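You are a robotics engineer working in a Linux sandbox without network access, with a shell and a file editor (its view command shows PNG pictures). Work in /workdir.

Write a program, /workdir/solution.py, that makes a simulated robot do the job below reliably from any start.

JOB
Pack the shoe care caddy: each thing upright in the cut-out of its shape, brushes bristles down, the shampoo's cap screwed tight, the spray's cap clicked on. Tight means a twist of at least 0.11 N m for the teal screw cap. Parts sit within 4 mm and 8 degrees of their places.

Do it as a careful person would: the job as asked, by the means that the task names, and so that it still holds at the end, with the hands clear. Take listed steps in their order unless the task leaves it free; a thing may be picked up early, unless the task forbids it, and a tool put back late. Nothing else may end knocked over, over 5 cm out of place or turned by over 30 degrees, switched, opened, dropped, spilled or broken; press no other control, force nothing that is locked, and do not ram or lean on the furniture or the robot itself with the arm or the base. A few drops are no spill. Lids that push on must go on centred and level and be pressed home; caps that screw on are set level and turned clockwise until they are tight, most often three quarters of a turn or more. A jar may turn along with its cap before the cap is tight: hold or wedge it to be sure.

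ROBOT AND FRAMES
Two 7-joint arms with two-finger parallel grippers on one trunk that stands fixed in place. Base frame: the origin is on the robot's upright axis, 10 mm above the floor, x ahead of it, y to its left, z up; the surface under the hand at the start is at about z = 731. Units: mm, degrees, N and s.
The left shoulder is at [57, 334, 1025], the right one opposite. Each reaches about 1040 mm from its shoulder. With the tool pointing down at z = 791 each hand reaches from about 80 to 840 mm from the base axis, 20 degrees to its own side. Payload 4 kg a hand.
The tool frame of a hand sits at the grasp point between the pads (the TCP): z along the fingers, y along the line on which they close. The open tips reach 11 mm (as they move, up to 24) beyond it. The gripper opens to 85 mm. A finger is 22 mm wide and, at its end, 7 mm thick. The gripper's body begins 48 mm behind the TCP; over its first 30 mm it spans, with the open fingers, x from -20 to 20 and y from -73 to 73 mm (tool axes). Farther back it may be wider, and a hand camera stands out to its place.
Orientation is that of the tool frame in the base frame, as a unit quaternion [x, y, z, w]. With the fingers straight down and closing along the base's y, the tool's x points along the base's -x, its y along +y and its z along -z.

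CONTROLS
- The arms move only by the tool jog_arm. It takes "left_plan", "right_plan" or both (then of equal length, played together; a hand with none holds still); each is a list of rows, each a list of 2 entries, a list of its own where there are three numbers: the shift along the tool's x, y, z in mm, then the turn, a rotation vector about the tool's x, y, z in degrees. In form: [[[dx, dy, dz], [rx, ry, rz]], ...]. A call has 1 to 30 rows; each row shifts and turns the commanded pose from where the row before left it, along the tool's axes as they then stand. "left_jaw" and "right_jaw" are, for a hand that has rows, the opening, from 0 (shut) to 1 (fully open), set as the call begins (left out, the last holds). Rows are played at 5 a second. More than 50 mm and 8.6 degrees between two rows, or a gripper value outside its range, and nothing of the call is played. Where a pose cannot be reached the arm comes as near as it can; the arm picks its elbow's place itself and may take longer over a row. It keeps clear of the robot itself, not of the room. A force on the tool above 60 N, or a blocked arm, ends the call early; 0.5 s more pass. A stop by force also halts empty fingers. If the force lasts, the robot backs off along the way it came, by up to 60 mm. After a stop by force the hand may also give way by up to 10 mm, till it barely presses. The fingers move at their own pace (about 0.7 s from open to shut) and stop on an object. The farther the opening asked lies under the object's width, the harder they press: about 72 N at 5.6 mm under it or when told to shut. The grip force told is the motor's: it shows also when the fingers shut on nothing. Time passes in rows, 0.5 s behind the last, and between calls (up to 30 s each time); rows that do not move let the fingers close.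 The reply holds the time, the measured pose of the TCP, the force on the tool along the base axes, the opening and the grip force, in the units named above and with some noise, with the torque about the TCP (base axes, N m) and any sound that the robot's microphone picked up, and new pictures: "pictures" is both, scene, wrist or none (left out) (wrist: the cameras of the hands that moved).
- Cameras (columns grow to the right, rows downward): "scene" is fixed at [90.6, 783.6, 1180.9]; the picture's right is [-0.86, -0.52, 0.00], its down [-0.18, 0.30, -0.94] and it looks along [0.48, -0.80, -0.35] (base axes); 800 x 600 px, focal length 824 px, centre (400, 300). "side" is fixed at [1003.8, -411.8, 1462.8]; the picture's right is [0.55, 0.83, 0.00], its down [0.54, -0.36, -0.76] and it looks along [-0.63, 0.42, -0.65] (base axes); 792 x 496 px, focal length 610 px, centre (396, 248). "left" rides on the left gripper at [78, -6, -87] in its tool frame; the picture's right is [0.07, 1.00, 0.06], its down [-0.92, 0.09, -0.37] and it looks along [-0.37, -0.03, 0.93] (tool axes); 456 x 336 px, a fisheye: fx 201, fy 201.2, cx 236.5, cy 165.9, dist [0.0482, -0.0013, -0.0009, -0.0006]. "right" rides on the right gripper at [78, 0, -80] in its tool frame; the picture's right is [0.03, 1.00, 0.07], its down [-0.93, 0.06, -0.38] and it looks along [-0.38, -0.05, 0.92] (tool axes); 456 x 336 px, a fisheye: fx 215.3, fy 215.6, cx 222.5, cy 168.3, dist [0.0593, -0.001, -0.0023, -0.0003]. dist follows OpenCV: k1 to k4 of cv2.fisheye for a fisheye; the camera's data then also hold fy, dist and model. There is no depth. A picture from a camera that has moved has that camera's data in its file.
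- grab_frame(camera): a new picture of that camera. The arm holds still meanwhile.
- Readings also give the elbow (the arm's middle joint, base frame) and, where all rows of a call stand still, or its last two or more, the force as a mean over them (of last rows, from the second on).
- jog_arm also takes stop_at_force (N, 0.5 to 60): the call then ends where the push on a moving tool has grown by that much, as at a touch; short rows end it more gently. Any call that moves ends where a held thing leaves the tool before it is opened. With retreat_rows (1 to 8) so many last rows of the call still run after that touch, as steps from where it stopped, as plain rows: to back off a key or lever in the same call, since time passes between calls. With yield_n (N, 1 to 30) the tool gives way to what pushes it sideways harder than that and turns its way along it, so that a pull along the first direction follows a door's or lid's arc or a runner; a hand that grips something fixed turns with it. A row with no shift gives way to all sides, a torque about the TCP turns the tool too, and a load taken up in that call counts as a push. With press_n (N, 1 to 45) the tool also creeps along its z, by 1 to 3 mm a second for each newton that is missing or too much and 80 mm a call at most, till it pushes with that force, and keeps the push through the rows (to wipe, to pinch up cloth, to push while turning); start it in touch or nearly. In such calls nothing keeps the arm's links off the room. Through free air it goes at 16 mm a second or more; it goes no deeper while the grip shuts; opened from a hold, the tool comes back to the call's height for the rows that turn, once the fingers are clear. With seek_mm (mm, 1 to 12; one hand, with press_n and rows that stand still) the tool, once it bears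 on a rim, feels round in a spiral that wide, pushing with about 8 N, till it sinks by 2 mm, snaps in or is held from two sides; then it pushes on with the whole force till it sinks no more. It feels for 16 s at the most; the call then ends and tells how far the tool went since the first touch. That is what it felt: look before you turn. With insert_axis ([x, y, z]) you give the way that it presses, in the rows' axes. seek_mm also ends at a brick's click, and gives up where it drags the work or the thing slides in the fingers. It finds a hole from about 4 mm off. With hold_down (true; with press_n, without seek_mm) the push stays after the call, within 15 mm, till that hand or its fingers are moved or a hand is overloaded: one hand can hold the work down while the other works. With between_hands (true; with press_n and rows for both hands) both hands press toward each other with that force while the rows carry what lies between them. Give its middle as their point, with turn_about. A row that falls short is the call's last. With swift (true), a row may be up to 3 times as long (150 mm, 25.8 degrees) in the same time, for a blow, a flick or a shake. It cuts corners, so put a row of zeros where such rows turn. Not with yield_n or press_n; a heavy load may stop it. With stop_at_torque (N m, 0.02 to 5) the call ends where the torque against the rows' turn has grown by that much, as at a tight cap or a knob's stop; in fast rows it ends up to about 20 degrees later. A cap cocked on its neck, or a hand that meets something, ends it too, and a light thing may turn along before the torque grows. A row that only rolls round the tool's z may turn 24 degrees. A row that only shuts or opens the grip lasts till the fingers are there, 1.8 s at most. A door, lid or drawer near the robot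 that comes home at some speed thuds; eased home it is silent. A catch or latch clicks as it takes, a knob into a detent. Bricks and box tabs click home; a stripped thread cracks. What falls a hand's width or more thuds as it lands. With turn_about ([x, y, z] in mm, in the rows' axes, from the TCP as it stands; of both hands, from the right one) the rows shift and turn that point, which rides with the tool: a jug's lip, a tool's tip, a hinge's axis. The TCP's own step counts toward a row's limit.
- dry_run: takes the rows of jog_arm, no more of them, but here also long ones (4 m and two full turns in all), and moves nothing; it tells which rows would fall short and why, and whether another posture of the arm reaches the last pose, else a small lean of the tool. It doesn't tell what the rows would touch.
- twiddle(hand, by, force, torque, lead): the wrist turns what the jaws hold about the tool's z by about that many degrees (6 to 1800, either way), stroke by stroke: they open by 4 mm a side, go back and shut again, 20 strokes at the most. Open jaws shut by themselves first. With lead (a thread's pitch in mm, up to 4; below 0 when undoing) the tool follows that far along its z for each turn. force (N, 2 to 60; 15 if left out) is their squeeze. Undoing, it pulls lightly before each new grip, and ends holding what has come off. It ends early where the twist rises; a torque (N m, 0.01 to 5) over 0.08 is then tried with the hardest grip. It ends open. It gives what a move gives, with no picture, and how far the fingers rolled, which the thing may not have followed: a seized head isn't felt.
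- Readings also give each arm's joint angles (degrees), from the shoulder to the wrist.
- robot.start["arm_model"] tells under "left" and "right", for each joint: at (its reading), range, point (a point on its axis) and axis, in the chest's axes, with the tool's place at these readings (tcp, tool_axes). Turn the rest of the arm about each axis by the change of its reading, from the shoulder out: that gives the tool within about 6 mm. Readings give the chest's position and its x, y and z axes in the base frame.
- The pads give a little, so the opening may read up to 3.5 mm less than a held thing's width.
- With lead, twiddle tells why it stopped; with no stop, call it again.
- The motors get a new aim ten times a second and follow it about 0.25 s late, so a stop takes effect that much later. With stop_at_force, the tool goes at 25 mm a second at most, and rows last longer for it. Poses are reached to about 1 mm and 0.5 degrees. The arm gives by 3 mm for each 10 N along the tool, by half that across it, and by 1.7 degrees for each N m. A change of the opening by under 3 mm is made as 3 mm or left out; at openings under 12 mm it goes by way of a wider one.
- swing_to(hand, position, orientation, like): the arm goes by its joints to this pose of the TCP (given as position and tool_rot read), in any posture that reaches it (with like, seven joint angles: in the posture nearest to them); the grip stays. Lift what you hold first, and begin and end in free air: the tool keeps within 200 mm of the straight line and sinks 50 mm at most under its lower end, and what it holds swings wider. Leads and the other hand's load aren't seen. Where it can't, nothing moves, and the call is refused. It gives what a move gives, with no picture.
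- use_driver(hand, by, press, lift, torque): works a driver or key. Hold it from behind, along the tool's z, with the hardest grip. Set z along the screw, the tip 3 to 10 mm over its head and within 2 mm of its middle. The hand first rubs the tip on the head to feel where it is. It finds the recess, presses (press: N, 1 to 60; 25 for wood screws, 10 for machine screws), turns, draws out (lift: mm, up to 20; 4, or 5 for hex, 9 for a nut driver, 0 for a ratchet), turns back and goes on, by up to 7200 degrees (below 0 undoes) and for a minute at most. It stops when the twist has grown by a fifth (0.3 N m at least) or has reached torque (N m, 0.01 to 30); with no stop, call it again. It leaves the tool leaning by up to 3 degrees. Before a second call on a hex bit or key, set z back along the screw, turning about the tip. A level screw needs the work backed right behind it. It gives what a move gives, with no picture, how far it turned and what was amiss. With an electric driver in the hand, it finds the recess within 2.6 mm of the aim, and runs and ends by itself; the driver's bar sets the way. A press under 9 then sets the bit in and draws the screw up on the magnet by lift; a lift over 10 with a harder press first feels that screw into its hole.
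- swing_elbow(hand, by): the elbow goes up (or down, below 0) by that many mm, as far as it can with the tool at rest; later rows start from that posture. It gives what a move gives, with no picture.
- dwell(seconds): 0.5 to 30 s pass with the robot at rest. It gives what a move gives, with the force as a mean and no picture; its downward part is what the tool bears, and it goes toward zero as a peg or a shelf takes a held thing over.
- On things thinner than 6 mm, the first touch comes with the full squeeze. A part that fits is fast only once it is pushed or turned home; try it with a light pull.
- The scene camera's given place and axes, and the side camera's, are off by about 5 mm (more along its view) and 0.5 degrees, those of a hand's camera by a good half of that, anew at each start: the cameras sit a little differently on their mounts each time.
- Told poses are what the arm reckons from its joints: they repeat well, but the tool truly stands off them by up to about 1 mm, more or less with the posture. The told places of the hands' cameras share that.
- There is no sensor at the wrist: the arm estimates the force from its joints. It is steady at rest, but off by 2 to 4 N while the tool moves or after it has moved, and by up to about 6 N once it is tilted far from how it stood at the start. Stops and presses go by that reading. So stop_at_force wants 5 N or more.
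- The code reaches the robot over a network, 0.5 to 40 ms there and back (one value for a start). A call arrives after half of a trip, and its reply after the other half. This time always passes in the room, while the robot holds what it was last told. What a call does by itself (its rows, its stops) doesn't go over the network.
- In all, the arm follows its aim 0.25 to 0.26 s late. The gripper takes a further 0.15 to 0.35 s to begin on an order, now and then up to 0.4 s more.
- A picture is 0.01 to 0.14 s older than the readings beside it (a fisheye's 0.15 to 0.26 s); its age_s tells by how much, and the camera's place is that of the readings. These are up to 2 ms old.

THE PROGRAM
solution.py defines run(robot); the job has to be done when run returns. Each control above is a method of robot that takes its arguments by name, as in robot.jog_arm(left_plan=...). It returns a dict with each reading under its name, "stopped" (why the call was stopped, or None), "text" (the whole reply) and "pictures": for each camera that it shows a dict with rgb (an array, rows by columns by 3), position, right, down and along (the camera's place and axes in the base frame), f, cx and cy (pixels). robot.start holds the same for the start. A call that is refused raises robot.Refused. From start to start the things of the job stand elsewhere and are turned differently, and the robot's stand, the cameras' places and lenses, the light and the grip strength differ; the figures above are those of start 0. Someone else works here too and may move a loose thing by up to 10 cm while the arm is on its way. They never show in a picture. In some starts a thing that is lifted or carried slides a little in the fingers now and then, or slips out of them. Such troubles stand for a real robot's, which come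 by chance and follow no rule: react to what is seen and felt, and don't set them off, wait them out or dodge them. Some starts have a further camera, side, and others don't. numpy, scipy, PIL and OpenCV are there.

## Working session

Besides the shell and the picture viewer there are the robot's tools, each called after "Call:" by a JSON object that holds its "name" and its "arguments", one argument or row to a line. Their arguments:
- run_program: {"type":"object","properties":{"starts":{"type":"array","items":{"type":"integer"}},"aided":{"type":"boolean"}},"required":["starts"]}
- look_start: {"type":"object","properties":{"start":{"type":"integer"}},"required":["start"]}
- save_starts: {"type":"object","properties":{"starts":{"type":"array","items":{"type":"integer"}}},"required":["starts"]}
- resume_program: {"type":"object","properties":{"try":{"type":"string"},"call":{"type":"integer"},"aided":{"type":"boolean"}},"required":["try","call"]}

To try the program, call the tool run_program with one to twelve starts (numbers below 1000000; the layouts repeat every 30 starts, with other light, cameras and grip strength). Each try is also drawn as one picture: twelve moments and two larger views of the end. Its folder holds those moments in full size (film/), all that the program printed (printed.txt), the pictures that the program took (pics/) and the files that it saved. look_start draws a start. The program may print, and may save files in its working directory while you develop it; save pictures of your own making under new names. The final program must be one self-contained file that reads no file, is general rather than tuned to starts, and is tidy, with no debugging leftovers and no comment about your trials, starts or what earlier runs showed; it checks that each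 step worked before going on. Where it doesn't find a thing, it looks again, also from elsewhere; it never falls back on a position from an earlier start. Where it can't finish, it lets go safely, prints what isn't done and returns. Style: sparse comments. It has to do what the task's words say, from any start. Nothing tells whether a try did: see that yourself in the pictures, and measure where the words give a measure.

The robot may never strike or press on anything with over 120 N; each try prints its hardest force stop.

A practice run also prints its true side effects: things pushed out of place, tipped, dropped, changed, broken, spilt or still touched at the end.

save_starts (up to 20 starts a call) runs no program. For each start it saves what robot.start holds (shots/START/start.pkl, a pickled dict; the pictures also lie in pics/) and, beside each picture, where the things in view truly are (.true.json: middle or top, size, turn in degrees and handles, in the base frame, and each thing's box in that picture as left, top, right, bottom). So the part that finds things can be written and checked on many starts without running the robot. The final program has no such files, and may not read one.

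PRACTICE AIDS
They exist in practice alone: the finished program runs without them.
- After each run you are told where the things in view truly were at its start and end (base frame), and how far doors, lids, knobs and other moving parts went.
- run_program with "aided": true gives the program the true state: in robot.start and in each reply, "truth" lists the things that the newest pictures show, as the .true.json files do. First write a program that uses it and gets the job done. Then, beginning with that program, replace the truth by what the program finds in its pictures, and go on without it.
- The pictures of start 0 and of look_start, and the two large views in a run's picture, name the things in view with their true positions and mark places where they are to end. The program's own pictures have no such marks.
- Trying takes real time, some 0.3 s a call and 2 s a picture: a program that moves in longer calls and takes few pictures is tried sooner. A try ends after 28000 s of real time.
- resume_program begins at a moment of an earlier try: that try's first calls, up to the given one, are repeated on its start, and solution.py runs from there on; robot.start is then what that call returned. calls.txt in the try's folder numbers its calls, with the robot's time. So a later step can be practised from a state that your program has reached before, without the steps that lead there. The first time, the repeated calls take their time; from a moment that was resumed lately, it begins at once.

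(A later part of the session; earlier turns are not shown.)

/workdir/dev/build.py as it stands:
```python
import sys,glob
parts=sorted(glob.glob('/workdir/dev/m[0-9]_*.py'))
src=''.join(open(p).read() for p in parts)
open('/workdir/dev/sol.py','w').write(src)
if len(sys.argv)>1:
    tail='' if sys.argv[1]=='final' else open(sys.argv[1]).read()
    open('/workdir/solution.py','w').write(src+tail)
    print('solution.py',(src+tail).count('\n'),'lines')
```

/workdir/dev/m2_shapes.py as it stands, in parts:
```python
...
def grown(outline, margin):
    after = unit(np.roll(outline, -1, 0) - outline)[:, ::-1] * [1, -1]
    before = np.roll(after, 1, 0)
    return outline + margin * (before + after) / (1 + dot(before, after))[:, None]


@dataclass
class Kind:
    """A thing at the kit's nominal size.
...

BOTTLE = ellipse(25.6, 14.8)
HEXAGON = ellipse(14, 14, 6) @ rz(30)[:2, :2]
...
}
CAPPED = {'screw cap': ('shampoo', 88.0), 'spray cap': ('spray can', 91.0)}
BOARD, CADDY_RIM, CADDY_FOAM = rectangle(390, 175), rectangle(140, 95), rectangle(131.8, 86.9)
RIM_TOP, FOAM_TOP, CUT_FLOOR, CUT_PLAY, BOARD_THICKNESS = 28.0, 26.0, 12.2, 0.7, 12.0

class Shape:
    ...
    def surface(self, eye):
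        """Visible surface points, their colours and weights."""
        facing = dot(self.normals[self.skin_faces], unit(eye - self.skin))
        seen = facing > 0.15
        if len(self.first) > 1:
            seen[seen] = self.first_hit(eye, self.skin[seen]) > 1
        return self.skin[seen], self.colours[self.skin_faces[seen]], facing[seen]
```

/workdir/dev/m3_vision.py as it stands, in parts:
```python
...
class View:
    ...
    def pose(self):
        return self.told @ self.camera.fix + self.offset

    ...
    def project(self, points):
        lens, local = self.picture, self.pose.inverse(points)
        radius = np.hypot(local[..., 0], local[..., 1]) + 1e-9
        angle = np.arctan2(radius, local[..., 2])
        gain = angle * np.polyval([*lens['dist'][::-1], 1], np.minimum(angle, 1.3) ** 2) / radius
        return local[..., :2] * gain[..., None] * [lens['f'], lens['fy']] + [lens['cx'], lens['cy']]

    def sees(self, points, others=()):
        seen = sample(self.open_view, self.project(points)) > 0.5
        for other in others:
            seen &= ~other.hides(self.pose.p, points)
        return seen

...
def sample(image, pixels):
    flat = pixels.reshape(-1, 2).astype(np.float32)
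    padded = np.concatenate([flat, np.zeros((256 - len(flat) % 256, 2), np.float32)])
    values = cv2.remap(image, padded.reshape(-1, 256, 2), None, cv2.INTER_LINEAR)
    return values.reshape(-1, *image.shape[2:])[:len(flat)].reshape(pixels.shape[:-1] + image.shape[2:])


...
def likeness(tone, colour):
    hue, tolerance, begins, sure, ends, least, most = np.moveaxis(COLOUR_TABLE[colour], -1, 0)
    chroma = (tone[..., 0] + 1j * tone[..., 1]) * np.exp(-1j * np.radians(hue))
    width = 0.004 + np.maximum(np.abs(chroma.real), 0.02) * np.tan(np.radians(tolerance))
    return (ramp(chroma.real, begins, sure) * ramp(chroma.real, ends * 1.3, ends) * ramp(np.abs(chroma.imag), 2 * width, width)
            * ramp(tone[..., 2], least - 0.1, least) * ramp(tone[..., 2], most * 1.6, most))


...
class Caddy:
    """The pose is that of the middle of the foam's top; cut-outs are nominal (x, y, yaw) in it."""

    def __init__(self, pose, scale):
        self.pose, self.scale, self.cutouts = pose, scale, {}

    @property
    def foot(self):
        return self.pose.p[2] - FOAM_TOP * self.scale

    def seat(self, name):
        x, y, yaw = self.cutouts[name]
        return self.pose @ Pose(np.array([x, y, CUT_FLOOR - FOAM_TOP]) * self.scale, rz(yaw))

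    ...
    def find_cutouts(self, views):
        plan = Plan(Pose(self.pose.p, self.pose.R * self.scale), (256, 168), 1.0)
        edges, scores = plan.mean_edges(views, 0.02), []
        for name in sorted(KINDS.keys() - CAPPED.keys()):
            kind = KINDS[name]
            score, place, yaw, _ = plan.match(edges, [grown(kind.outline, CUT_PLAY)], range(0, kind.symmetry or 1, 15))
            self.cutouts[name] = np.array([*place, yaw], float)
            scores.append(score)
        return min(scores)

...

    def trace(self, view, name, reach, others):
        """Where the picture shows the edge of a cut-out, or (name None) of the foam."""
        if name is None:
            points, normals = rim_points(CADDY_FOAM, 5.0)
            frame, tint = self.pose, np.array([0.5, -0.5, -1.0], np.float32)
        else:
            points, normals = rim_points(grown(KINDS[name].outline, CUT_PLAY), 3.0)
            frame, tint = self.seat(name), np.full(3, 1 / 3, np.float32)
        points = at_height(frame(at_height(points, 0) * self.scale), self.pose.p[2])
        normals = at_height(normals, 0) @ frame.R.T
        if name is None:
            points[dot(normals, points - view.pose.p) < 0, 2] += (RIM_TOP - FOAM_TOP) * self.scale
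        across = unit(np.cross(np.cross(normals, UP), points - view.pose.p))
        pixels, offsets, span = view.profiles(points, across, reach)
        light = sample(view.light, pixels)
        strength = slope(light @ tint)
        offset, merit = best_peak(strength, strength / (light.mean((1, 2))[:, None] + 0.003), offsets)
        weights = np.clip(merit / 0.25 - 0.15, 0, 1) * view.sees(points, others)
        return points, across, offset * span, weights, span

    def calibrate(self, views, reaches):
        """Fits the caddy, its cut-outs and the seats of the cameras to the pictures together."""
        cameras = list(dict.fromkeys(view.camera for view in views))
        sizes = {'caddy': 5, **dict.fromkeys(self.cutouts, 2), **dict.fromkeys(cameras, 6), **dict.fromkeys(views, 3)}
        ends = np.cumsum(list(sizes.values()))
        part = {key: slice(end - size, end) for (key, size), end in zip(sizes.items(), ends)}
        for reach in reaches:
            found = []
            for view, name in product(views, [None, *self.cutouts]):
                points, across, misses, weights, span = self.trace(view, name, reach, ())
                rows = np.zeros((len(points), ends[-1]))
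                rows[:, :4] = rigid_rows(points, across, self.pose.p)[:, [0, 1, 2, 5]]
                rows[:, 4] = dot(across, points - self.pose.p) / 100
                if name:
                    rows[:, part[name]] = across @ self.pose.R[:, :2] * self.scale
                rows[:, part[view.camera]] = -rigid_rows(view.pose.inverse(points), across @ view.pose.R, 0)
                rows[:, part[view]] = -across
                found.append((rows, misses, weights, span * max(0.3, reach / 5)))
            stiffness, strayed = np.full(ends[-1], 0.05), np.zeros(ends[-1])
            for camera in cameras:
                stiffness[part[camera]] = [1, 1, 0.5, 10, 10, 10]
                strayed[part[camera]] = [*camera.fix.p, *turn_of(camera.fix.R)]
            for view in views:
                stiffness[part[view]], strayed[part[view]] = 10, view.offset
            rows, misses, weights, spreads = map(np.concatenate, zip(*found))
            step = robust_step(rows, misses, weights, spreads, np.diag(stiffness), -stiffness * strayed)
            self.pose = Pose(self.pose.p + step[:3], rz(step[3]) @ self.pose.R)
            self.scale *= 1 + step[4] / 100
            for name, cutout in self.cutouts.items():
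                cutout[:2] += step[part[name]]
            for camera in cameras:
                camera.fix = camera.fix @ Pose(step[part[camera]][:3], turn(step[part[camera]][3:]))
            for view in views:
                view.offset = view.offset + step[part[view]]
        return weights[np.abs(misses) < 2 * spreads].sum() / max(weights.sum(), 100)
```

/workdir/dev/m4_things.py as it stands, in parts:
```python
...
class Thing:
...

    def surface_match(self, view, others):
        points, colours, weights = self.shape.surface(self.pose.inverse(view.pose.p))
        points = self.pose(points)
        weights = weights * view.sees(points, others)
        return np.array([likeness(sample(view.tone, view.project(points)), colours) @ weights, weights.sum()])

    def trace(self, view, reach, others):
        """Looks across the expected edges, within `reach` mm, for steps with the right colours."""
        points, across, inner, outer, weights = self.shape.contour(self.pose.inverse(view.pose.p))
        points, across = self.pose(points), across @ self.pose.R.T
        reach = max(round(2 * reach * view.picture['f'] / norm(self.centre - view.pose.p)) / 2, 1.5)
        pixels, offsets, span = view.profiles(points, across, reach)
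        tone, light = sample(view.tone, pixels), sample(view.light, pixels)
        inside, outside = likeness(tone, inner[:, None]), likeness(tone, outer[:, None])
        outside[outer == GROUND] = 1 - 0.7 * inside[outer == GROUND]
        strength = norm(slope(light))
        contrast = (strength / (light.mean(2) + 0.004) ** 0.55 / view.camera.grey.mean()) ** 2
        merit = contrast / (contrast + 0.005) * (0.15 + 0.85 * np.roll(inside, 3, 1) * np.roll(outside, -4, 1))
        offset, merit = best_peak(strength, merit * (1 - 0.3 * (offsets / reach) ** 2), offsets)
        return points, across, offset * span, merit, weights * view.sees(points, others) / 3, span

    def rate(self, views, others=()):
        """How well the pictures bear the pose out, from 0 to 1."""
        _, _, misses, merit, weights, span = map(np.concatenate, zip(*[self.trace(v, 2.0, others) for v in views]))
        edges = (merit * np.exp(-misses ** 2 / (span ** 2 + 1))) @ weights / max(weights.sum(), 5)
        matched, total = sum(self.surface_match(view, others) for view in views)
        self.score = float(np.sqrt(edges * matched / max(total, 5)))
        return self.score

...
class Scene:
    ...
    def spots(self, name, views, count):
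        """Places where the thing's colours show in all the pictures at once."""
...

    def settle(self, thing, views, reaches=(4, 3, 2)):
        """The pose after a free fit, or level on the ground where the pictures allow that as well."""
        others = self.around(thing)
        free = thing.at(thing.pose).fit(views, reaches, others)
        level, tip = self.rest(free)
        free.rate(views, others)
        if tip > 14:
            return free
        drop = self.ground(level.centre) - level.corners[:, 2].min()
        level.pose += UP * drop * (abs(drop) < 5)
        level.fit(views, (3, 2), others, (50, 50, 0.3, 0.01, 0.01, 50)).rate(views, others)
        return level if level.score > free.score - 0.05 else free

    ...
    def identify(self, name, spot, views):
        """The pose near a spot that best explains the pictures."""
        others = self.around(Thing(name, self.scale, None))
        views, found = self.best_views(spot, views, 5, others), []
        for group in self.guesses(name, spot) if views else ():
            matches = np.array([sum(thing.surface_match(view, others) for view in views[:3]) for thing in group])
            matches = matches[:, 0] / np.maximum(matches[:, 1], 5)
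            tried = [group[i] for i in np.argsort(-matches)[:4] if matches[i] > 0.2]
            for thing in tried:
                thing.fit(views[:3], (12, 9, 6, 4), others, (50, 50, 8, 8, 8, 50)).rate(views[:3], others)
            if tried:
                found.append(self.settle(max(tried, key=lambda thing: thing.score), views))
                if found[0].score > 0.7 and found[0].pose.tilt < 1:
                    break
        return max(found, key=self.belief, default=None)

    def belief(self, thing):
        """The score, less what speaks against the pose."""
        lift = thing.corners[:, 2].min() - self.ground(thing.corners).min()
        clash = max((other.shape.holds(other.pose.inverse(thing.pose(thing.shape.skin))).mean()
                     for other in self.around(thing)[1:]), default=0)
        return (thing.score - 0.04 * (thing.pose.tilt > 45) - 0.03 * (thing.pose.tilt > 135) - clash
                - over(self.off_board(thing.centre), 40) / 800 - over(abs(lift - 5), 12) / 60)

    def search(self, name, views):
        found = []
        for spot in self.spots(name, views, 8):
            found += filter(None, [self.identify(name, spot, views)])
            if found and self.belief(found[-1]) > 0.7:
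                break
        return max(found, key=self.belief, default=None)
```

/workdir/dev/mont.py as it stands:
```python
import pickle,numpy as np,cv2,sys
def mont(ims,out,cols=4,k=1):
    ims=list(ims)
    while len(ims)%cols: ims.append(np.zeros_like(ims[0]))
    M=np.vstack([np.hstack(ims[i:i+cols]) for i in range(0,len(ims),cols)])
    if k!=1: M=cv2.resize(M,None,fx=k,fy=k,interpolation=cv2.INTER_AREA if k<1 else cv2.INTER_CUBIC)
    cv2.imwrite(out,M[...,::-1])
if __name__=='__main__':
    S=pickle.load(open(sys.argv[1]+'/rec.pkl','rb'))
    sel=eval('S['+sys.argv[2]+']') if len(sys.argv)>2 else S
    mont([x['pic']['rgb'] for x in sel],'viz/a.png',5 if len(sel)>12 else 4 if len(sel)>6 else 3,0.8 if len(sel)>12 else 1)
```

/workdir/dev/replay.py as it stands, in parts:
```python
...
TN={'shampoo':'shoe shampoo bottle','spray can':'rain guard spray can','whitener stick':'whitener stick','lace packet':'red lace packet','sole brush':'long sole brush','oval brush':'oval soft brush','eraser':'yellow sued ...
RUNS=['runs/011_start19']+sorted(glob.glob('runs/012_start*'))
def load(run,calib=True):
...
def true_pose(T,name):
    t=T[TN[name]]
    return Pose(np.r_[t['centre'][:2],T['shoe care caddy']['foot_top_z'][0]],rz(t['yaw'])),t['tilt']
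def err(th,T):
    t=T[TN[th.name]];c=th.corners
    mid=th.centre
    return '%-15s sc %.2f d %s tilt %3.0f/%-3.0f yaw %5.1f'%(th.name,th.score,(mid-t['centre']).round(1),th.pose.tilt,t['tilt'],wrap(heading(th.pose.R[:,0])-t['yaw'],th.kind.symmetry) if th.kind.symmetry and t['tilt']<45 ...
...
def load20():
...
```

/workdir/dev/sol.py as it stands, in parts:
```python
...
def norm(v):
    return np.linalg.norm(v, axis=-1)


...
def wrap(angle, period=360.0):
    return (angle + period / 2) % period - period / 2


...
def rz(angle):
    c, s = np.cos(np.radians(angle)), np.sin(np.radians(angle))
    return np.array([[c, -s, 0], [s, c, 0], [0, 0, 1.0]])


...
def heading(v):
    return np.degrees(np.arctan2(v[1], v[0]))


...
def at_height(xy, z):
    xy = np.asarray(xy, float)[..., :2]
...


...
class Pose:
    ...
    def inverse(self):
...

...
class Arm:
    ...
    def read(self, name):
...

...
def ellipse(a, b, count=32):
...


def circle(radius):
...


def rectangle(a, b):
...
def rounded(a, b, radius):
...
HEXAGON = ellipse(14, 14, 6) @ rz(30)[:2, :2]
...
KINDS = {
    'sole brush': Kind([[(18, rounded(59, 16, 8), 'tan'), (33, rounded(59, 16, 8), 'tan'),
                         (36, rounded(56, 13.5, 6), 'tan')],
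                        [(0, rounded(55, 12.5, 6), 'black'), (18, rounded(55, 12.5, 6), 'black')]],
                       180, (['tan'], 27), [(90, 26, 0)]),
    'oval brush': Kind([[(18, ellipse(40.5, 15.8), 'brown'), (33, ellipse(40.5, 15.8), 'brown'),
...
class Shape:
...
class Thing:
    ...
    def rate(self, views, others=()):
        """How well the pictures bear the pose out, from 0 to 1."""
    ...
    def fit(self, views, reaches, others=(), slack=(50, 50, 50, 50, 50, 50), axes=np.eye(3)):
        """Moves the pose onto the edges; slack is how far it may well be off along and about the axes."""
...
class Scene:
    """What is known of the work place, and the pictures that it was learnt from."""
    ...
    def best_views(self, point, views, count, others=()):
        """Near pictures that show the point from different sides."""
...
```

View /workdir/viz/a.png

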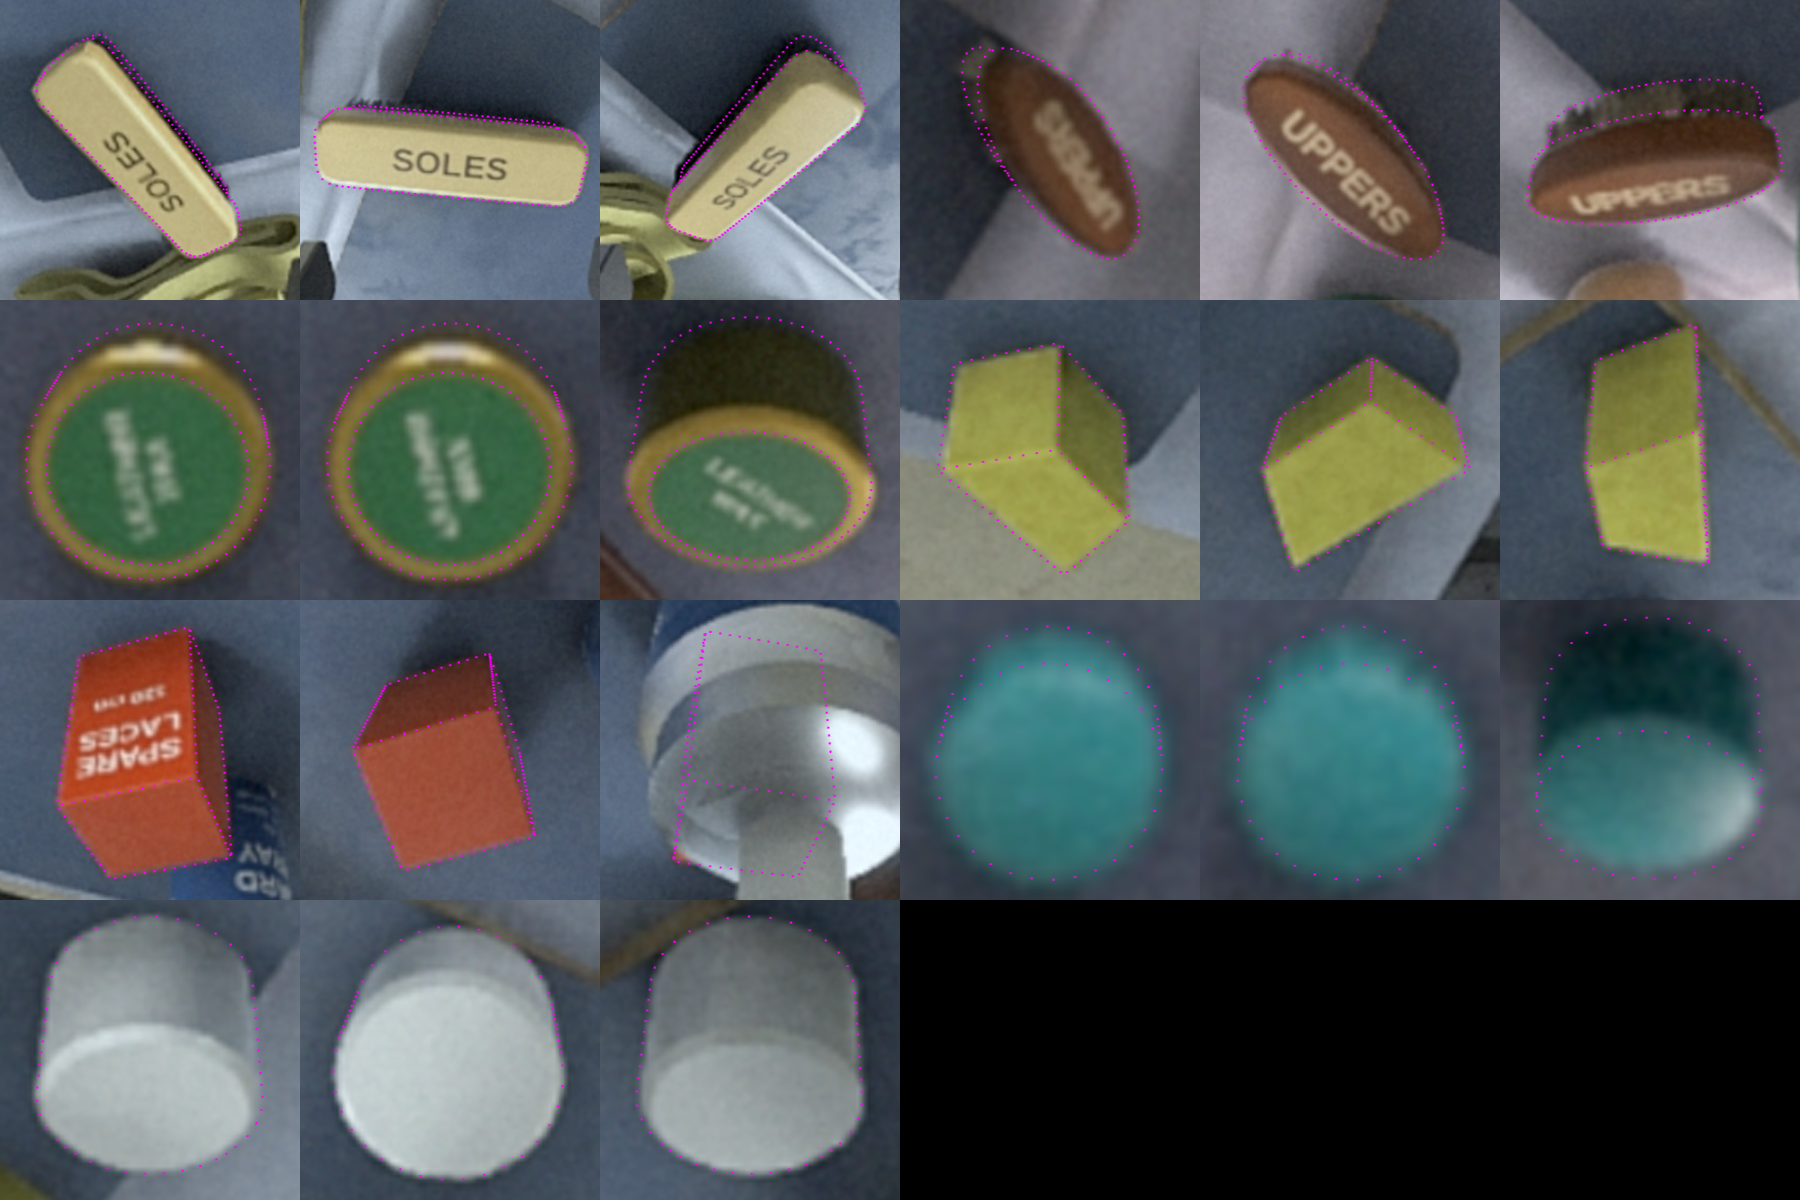

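View /workdir/viz/b.png

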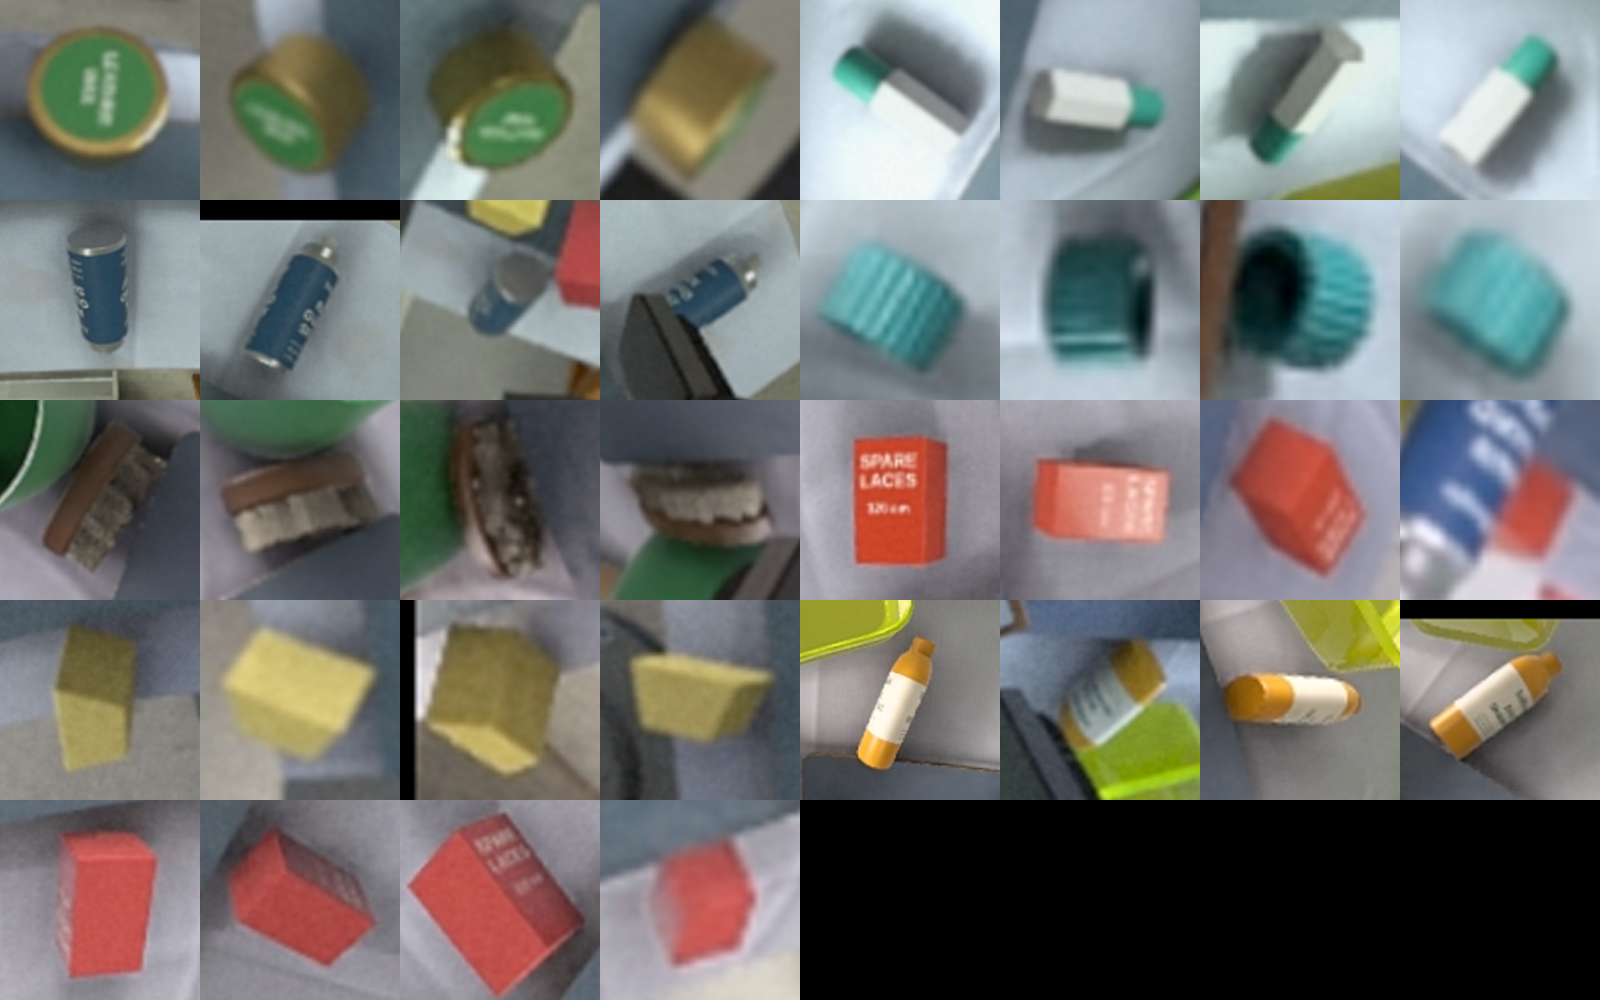

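```bash
cd /workdir && export OMP_NUM_THREADS=1 OPENBLAS_NUM_THREADS=1; cat > dev/t_tune.py <<'EOF'
from replay import *
M={
'sole brush':(lambda z,a,b,r,ch,ba,bb:[[(z,rounded(a,b,r),'tan'),(36-ch,rounded(a,b,r),'tan'),(36,rounded(a-ch,b-ch,r-ch),'tan')],[(0,rounded(ba,bb,6),'black'),(z,rounded(ba,bb,6),'black')]],[18,59,16,8,2.5,55,12.5]),
'oval brush':(lambda z,a,b,ch,ba,bb:[[(z,ellipse(a,b),'brown'),(36-ch,ellipse(a,b),'brown'),(36,ellipse(a-ch,b-ch),'brown')],[(0,ellipse(ba,bb),'bristle'),(z,ellipse(ba,bb),'bristle')]],[18,40.5,15.8,2.5,37,12.5]),
'wax tin':(lambda r0,r,ch,rl,h:[[(0,circle(r0),'gold'),(h-ch,circle(r),'gold'),(h,circle(r-ch),'gold'),(h+.1,circle(rl),'green')]],[26.5,26.9,2.2,22,30.4]),
'eraser':(lambda a,c,b,h:[[(z,np.array([[a,-b],[c,b],[-c,b],[-a,-b]]),'yellow') for z in (0,h)]],[23,13.8,12,34]),
'lace packet':(lambda a,h:[[(z,rectangle(a,a),'red') for z in (0,h)]],[17,56]),
'whitener stick':(lambda k,z,r,h:[[(0,HEXAGON*k/14,'white'),(z,HEXAGON*k/14,'white')],[(z,circle(r),'teal'),(h,circle(r),'teal')]],[14,50,11.2,78]),
'shampoo':(lambda a,b,z1,z2,z3,k1,k2,z5,r,h:[[(0,ellipse(a,b),'orange'),(z1,ellipse(a,b),'label'),(z2,ellipse(a,b),'orange'),(z3,ellipse(a,b),'orange'),(83,ellipse(a,b)*k1/25,'orange'),(z5,ellipse(a,b)*k2/25,'orange')],[(z5,circle(r),'orange'),(h,circle(r),'orange')]],[25.6,14.8,21.5,70,73,21.2,15.5,88,8.7,100]),
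'screw cap':(lambda r,h:[[(z,circle(r),'teal') for z in (0,h)]],[12.8,18]),
'spray can':(lambda r,z0,z1,z2,r2,z3,z4,rn,h:[[(0,circle(r),'steel'),(z0,circle(r),'blue'),(z1,circle(r),'steel'),(z2,circle(r2),'steel')],[(z2,circle(r2),'steel'),(z3,circle(r2),'steel'),(z4,circle(7),'steel')],[(z4,circle(rn),'white'),(h,circle(rn),'white')]],[20,3,87,92,17,99,106,6,115]),
'spray cap':(lambda r0,r,h:[[(0,circle(r0),'white'),(h,circle(r),'white')]],[20.4,20,29.5]),
}
names=list(M)[int(sys.argv[1])::2]
D={n:[] for n in names}
for run in RUNS+['20']:
    if run=='20': V,_,cad,T=load20()
    else: V,cad,T,s=load(run)
    all_={n:Thing(n,cad.scale,true_pose(T,n)[0]) for n in KINDS if T[TN[n]]['tilt']<1}
    for n in names:
        if n in all_:
            th=all_[n];th.pose.p[2]=cad.foot;oth=[cad]+[o for o in all_.values() if o is not th and norm(o.centre-th.centre)<150]
            D[n].append((th,Scene.best_views(None,th.centre,V,3,oth),oth))
for n in names:
    f,x=M[n];x=np.array(x,float)
    def ev(x,fit=False):
        S=[]
        for th,vs,oth in D[n]:
            th.shape=Shape(f(*x),th.scale)
            if fit: th.fit(vs,(3,2,2),oth,(50,50,.3,.01,.01,50))
            S.append(th.rate(vs,oth))
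        return np.mean(S)
    for d in (.8,.6,.5):
        b=ev(x,True)
        for i in range(len(x)):
            e=np.eye(len(x))[i]*d;p,m=ev(x+e),ev(x-e)
            x=x+e*np.clip((p-m)/2/max(2*b-p-m,1e-6),-1,1);b=ev(x)
    print(n,'%.3f'%b,x,x-M[n][1],flush=True)
EOF
(python dev/t_tune.py 0 & python dev/t_tune.py 1; wait)
```

```text
oval brush 0.721 [19.5  40.26 15.43  2.83 37.03 12.07] [ 1.5  -0.24 -0.37  0.33  0.03 -0.43]
sole brush 0.784 [19.63 58.43 15.27  7.66  1.85 53.1  10.6 ] [ 1.63 -0.57 -0.73 -0.34 -0.65 -1.9  -1.9 ]
eraser 0.848 [22.1  13.47 11.39 33.7 ] [-0.9  -0.33 -0.61 -0.3 ]
wax tin 0.721 [25.46 26.69  0.73 21.8  30.22] [-1.04 -0.21 -1.47 -0.2  -0.18]
whitener stick 0.639 [13.19 48.62 10.89 77.96] [-0.81 -1.38 -0.31 -0.04]
lace packet 0.866 [16.57 56.23] [-0.43  0.23]
screw cap 0.835 [12.54 16.58] [-0.26 -1.42]
spray cap 0.771 [19.29 19.43 28.59] [-1.11 -0.57 -0.91]
shampoo 0.701 [ 25.73  14.84  21.7   68.1   71.65  20.88  15.62  87.11   7.86 100.3 ] [ 0.13  0.04  0.2  -1.9  -1.35 -0.32  0.12 -0.89 -0.84  0.3 ]
spray can 0.560 [ 19.83   1.73  86.08  92.07  16.92  99.6  104.64   5.6  115.59] [-0.17 -1.27 -0.92  0.07 -0.08  0.6  -1.36 -0.4   0.59]
```

```bash
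cd /workdir && export OMP_NUM_THREADS=1 OPENBLAS_NUM_THREADS=1; python - <<'EOF'
s=open('dev/m2_shapes.py').read()
a=s.index('BOTTLE = ');b=s.index('CAPPED =')
s=s[:a]+'''BLOCK, OVAL, BOTTLE = rounded(58.6, 15.5, 7.7), ellipse(40.3, 15.6), ellipse(25.7, 14.8)
WEDGE = np.array([[22.3, -11.6], [13.5, 11.6], [-13.5, 11.6], [-22.3, -11.6]])
KINDS = {
    'sole brush': Kind([prism(BLOCK, 19.8, 34, 'tan') + [(36, grown(BLOCK, -2), 'tan')],
                        prism(grown(BLOCK, -5), 0, 19.8, 'black')],
                       180, (['tan'], 27), [(90, 26, 0)]),
    'oval brush': Kind([prism(OVAL, 19.6, 33.3, 'brown') + [(36, grown(OVAL, -2.7), 'brown')],
                        prism(grown(OVAL, -3.4), 0, 19.6, 'bristle')],
                       180, (['brown'], 27), [(90, 26, 0)]),
    'wax tin': Kind([[(0, circle(25.7), 'gold'), (29.4, circle(26.7), 'gold'), (30.2, circle(25.9), 'gold'),
                      (30.3, circle(21.8), 'green')]],
                    0, (['green', 'gold'], 15), [(None, 24.5, 0)]),
    'eraser': Kind([prism(WEDGE, 0, 33.9, 'yellow')],
                   360, (['yellow'], 17), [(90, 25, 0), (0, 25, 4)], squeeze=5.0),
    'lace packet': Kind([prism(rectangle(16.6, 16.6), 0, 56.1, 'red')],
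                        90, (['red'], 28), [(0, 42, 0), (90, 42, 0)], squeeze=2.3),
    'whitener stick': Kind([prism(ellipse(13.4, 13.4, 6) @ rz(30)[:2, :2], 0, 48.6, 'white'),
                            prism(circle(10.9), 48.6, 78, 'teal')],
                           60, (['teal'], 64), [(angle, 41, 0) for angle in (0, 60, 120)]),
    'shampoo': Kind([[(0, BOTTLE, 'orange'), (21.7, BOTTLE, 'label'), (67.8, BOTTLE, 'orange'),
                      (71.5, BOTTLE, 'orange'), (83, BOTTLE * 0.835, 'orange'), (87.1, BOTTLE * 0.62, 'orange')],
                     prism(circle(8), 87.1, 100.2, 'orange')],
                    180, (['orange'], 80), [(90, 62, 0), (0, 62, 3)]),
    'screw cap': Kind([prism(circle(12.6), 0, 17, 'teal')],
                      0, (['teal'], 9), [(None, 11.5, 0)]),
    'spray can': Kind([[(0, circle(19.9), 'steel'), (2.5, circle(19.9), 'blue'), (86.1, circle(19.9), 'steel'),
                        (92, circle(17), 'steel')],
                       prism(circle(17), 92, 99.6, 'steel') + [(104.6, circle(7), 'steel')],
                       prism(circle(5.6), 104.6, 115.3, 'white')],
                      0, (['blue'], 45), [(None, 75, 0)]),
    'spray cap': Kind([prism(circle(19.6), 0, 29, 'white')],
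                      0, (['white'], 15), [(None, 18, 0)], squeeze=4.0),
}
'''+s[b:]
s=s.replace('''@dataclass
class Kind''','''def prism(outline, bottom, top, colour):
    return [(bottom, outline, colour), (top, outline, colour)]


@dataclass
class Kind''')
open('dev/m2_shapes.py','w').write(s)
s=open('dev/m3_vision.py').read()
s=s.replace("(x, y, yaw) in it","(x, y, play, yaw) in it").replace("x, y, yaw = self.cutouts[name]","x, y, _, yaw = self.cutouts[name]")
s=s.replace("np.array([*place, yaw], float)","np.array([*place, CUT_PLAY, yaw])").replace("grown(KINDS[name].outline, CUT_PLAY), 3.0","grown(KINDS[name].outline, self.cutouts[name][2]), 3.0")
s=s.replace("dict.fromkeys(self.cutouts, 2)","dict.fromkeys(self.cutouts, 3)").replace("cutout[:2] += step","cutout[:3] += step")
s=s.replace("rows[:, part[name]] = across @ self.pose.R[:, :2] * self.scale","rows[:, part[name]] = np.c_[across @ self.pose.R[:, :2], norm(across[:, :2])] * self.scale")
open('dev/m3_vision.py','w').write(s)
s=open('dev/m2_shapes.py').read().replace("12.2, 0.7, 12.0","12.2, 1.0, 12.0");open('dev/m2_shapes.py','w').write(s)
s=open('dev/m4_things.py').read()
a=s.index('    def surface_match');b=s.index('    def trace(')
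s=s[:a]+'''    def colour_match(self, views, others, shifts=np.zeros((1, 3))):
        """For each shift of the pose, the share of the visible surface that has the right colour."""
        matched = total = 0
        for view in views:
            points, colours, weights = self.shape.surface(self.pose.inverse(view.pose.p))
            points = self.pose(points)
            weights = weights * view.sees(points, others)
            matched += likeness(sample(view.tone, view.project(points + shifts[:, None])), colours) @ weights
            total += weights.sum()
        return matched / max(total, 5)

'''+s[b:]
s=s.replace('''        matched, total = sum(self.surface_match(view, others) for view in views)
        self.score = float(np.sqrt(edges * matched / max(total, 5)))
''','''        self.score = float(np.sqrt(edges * self.colour_match(views, others)[0]))
''')
s=s.replace('''            matches = np.array([sum(thing.surface_match(view, others) for view in views[:3]) for thing in group])
            matches = matches[:, 0] / np.maximum(matches[:, 1], 5)
''','''            matches = np.array([thing.slide(views[:3], others) for thing in group])
''')
s=s.replace('''    def trace(self, view, reach, others):
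        """Looks''','''    def slide(self, views, others):
        """Shifts the pose along its longest level axis to where the colours match best."""
        spans = at_height((self.pose.R * np.ptp(self.shape.corners, axis=0)).T, 0)
        shifts = np.linspace(-0.3, 0.3, 13)[:, None] * spans[norm(spans).argmax()]
        matches = self.colour_match(views, others, shifts)
        self.pose += shifts[matches.argmax()]
        return matches.max()

    def trace(self, view, reach, others):
        """Looks''')
s=s.replace("def settle(self, thing, views, reaches=(4, 3, 2))","def settle(self, thing, views, reaches=(6, 6, 4, 3, 2))").replace("found[0].score > 0.7 and","found[0].score > 0.68 and").replace("self.belief(found[-1]) > 0.7","self.belief(found[-1]) > 0.68")
open('dev/m4_things.py','w').write(s)
EOF
python dev/build.py; cat > dev/t_find.py <<'EOF'
from replay import *
RUNS=RUNS[int(sys.argv[1][1:])::2] if sys.argv[1][0]=='h' else [r for r in RUNS if r.split('start')[1] in sys.argv[1:]]
for run in RUNS:
    views,cad,T,s=load(run)
    t=time.time();sc=Scene(cad,views[:18]);b=T['care kit work board'];out=[];bad=[]
    for name in ['lace packet','shampoo','whitener stick','sole brush','eraser','wax tin','oval brush','screw cap','spray can','spray cap']:
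        F=[sc.identify(name,p,sc.views) for p in sc.spots(name,sc.views,8)];c=T[TN[name]]
        B=np.array([sc.belief(f) if f else -1 for f in F]);good=np.array([f is not None and norm(f.centre-c['centre'])<12 for f in F])
        th=sc.things[name]=F[B.argmax()]
        out.append('%s #%d %.2f/%.2f'%(name[-5:],good.argmax() if good.any() else -1,max(B[good],default=0),max(B[~good],default=0)))
        if norm((th.centre-c['centre'])*[1,1,.5])>1.8 or abs(th.pose.tilt-c['tilt'])>3 or (th.kind.symmetry and c['tilt']<45 and abs(wrap(heading(th.pose.R[:,0])-c['yaw'],th.kind.symmetry))>2): bad.append(err(th,T))
    print(run[-8:],'%.0fs'%(time.time()-t),(sc.board.p[:2]-b['centre'][:2]).round(),(sc.board_half*2-b['size'][:2]).round(),' | '.join(out),*['\n     '+x for x in bad],flush=True)
EOF
(python dev/t_find.py h0 & python dev/t_find.py h1; wait)
```

```text
start100 23s [ 3. -4.] [-1. -1.] acket #0 0.88/0.31 | ampoo #0 0.71/0.16 | stick #1 0.53/0.21 | brush #0 0.74/0.41 | raser #0 0.85/0.50 | x tin #3 0.60/0.53 | brush #0 0.70/0.45 | w cap #0 0.74/-0.90 | y can #0 0.60/0.21 | y cap #0 0.78/0.22 
     whitener stick  sc 0.53 d [-1.7  0.9  1. ] tilt   0/0   yaw  -1.8
_start19 24s [ 0. -3.] [-1. -1.] acket #0 0.83/0.33 | ampoo #1 0.60/0.24 | stick #1 0.45/0.20 | brush #0 0.82/0.37 | raser #0 0.69/0.41 | x tin #1 0.64/0.52 | brush #2 0.45/0.34 | w cap #0 0.79/-0.09 | y can #0 0.31/0.29 | y cap #0 0.80/0.38 
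     eraser          sc 0.76 d [0.9 0.4 0.9] tilt 180/0   yaw -179.8
start107 24s [-1. -3.] [ 0. -0.] acket #0 0.86/0.42 | ampoo #0 0.74/0.17 | stick #0 0.70/0.14 | brush #0 0.74/0.37 | raser #0 0.84/0.47 | x tin #1 0.70/0.49 | brush #1 0.73/0.45 | w cap #0 0.73/-1.00 | y can #0 0.33/0.24 | y cap #0 0.63/0.21 
     spray can       sc 0.33 d [-3.4  6.1  0.3] tilt   0/0   yaw   0.0
start101 23s [ 2. -4.] [14. -1.] acket #0 0.88/0.27 | ampoo #0 0.73/0.25 | stick #1 0.51/0.17 | brush #0 0.69/0.50 | raser #0 0.85/0.46 | x tin #1 0.70/0.51 | brush #0 0.59/0.41 | w cap #0 0.85/-0.01 | y can #0 0.37/0.08 | y cap #0 0.80/0.25 
     whitener stick  sc 0.51 d [-0.1  0.3  1.3] tilt   0/0   yaw  14.6 
     spray can       sc 0.37 d [-4.   4.6  1.5] tilt   0/0   yaw   0.0
start109 25s [-1. -2.] [-3.  5.] acket #0 0.86/0.33 | ampoo #0 0.71/0.14 | stick #1 0.63/0.16 | brush #0 0.82/0.29 | raser #0 0.85/0.42 | x tin #3 0.67/0.57 | brush #0 0.53/0.38 | w cap #0 0.81/-1.00 | y can #0 0.51/0.12 | y cap #0 0.85/0.18
start110 28s [ 1. -4.] [-2. -1.] acket #0 0.83/0.32 | ampoo #0 0.71/0.21 | stick #1 0.63/0.17 | brush #0 0.76/0.42 | raser #0 0.55/0.51 | x tin #0 0.74/0.56 | brush #0 0.69/0.42 | w cap #0 0.75/-1.00 | y can #0 0.61/0.26 | y cap #0 0.79/0.18
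start113 27s [-2. -2.] [-1. -1.] acket #0 0.77/0.13 | ampoo #0 0.67/0.23 | stick #0 0.62/0.16 | brush #0 0.72/0.30 | raser #0 0.70/0.50 | x tin #2 0.72/0.51 | brush #0 0.75/0.44 | w cap #0 0.77/-1.00 | y can #0 0.56/0.15 | y cap #0 0.82/0.15
start116 28s [ 1. -0.] [3. 3.] acket #0 0.79/0.36 | ampoo #0 0.72/0.22 | stick #1 0.64/0.18 | brush #0 0.72/0.34 | raser #0 0.82/0.42 | x tin #0 0.64/0.51 | brush #0 0.71/0.28 | w cap #0 0.76/-1.00 | y can #0 0.55/0.08 | y cap #0 0.81/0.26 
     screw cap       sc 0.76 d [-0.7  1.7 -1. ] tilt   0/0   yaw   0.0
start119 27s [ 2. -0.] [-0.  7.] acket #0 0.59/0.33 | ampoo #0 0.69/0.17 | stick #1 0.63/0.14 | brush #0 0.76/0.54 | raser #0 0.78/0.41 | x tin #2 0.73/0.54 | brush #0 0.71/0.38 | w cap #0 0.70/-1.00 | y can #0 0.48/-1.00 | y cap #0 0.79/0.24 
     whitener stick  sc 0.63 d [ 0.8  1.6 -0.7] tilt   0/0   yaw  -2.1
_start91 29s [ 2. -3.] [-0.  7.] acket #0 0.80/0.19 | ampoo #0 0.63/0.23 | stick #1 0.43/0.20 | brush #0 0.79/0.39 | raser #0 0.83/0.49 | x tin #0 0.70/0.57 | brush #0 0.63/0.39 | w cap #0 0.79/-0.55 | y can #0 0.52/0.30 | y cap #0 0.82/0.21
_start96 28s [ 3. -7.] [14. -1.] acket #0 0.74/0.12 | ampoo #0 0.73/0.28 | stick #0 0.62/0.13 | brush #0 0.73/0.51 | raser #0 0.79/0.44 | x tin #1 0.73/0.48 | brush #0 0.72/0.23 | w cap #0 0.71/-1.00 | y can #0 0.47/0.16 | y cap #0 0.79/0.30 
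     whitener stick  sc 0.62 d [-0.3 -0.4  1.3] tilt   0/0   yaw  -3.3
_start98 28s [ 3. -1.] [1. 7.] acket #0 0.88/0.22 | ampoo #0 0.71/0.18 | stick #0 0.71/0.12 | brush #0 0.70/0.38 | raser #0 0.80/0.42 | x tin #0 0.71/0.45 | brush #0 0.73/0.40 | w cap #0 0.72/-0.42 | y can #0 0.54/0.11 | y cap #0 0.82/0.27
```

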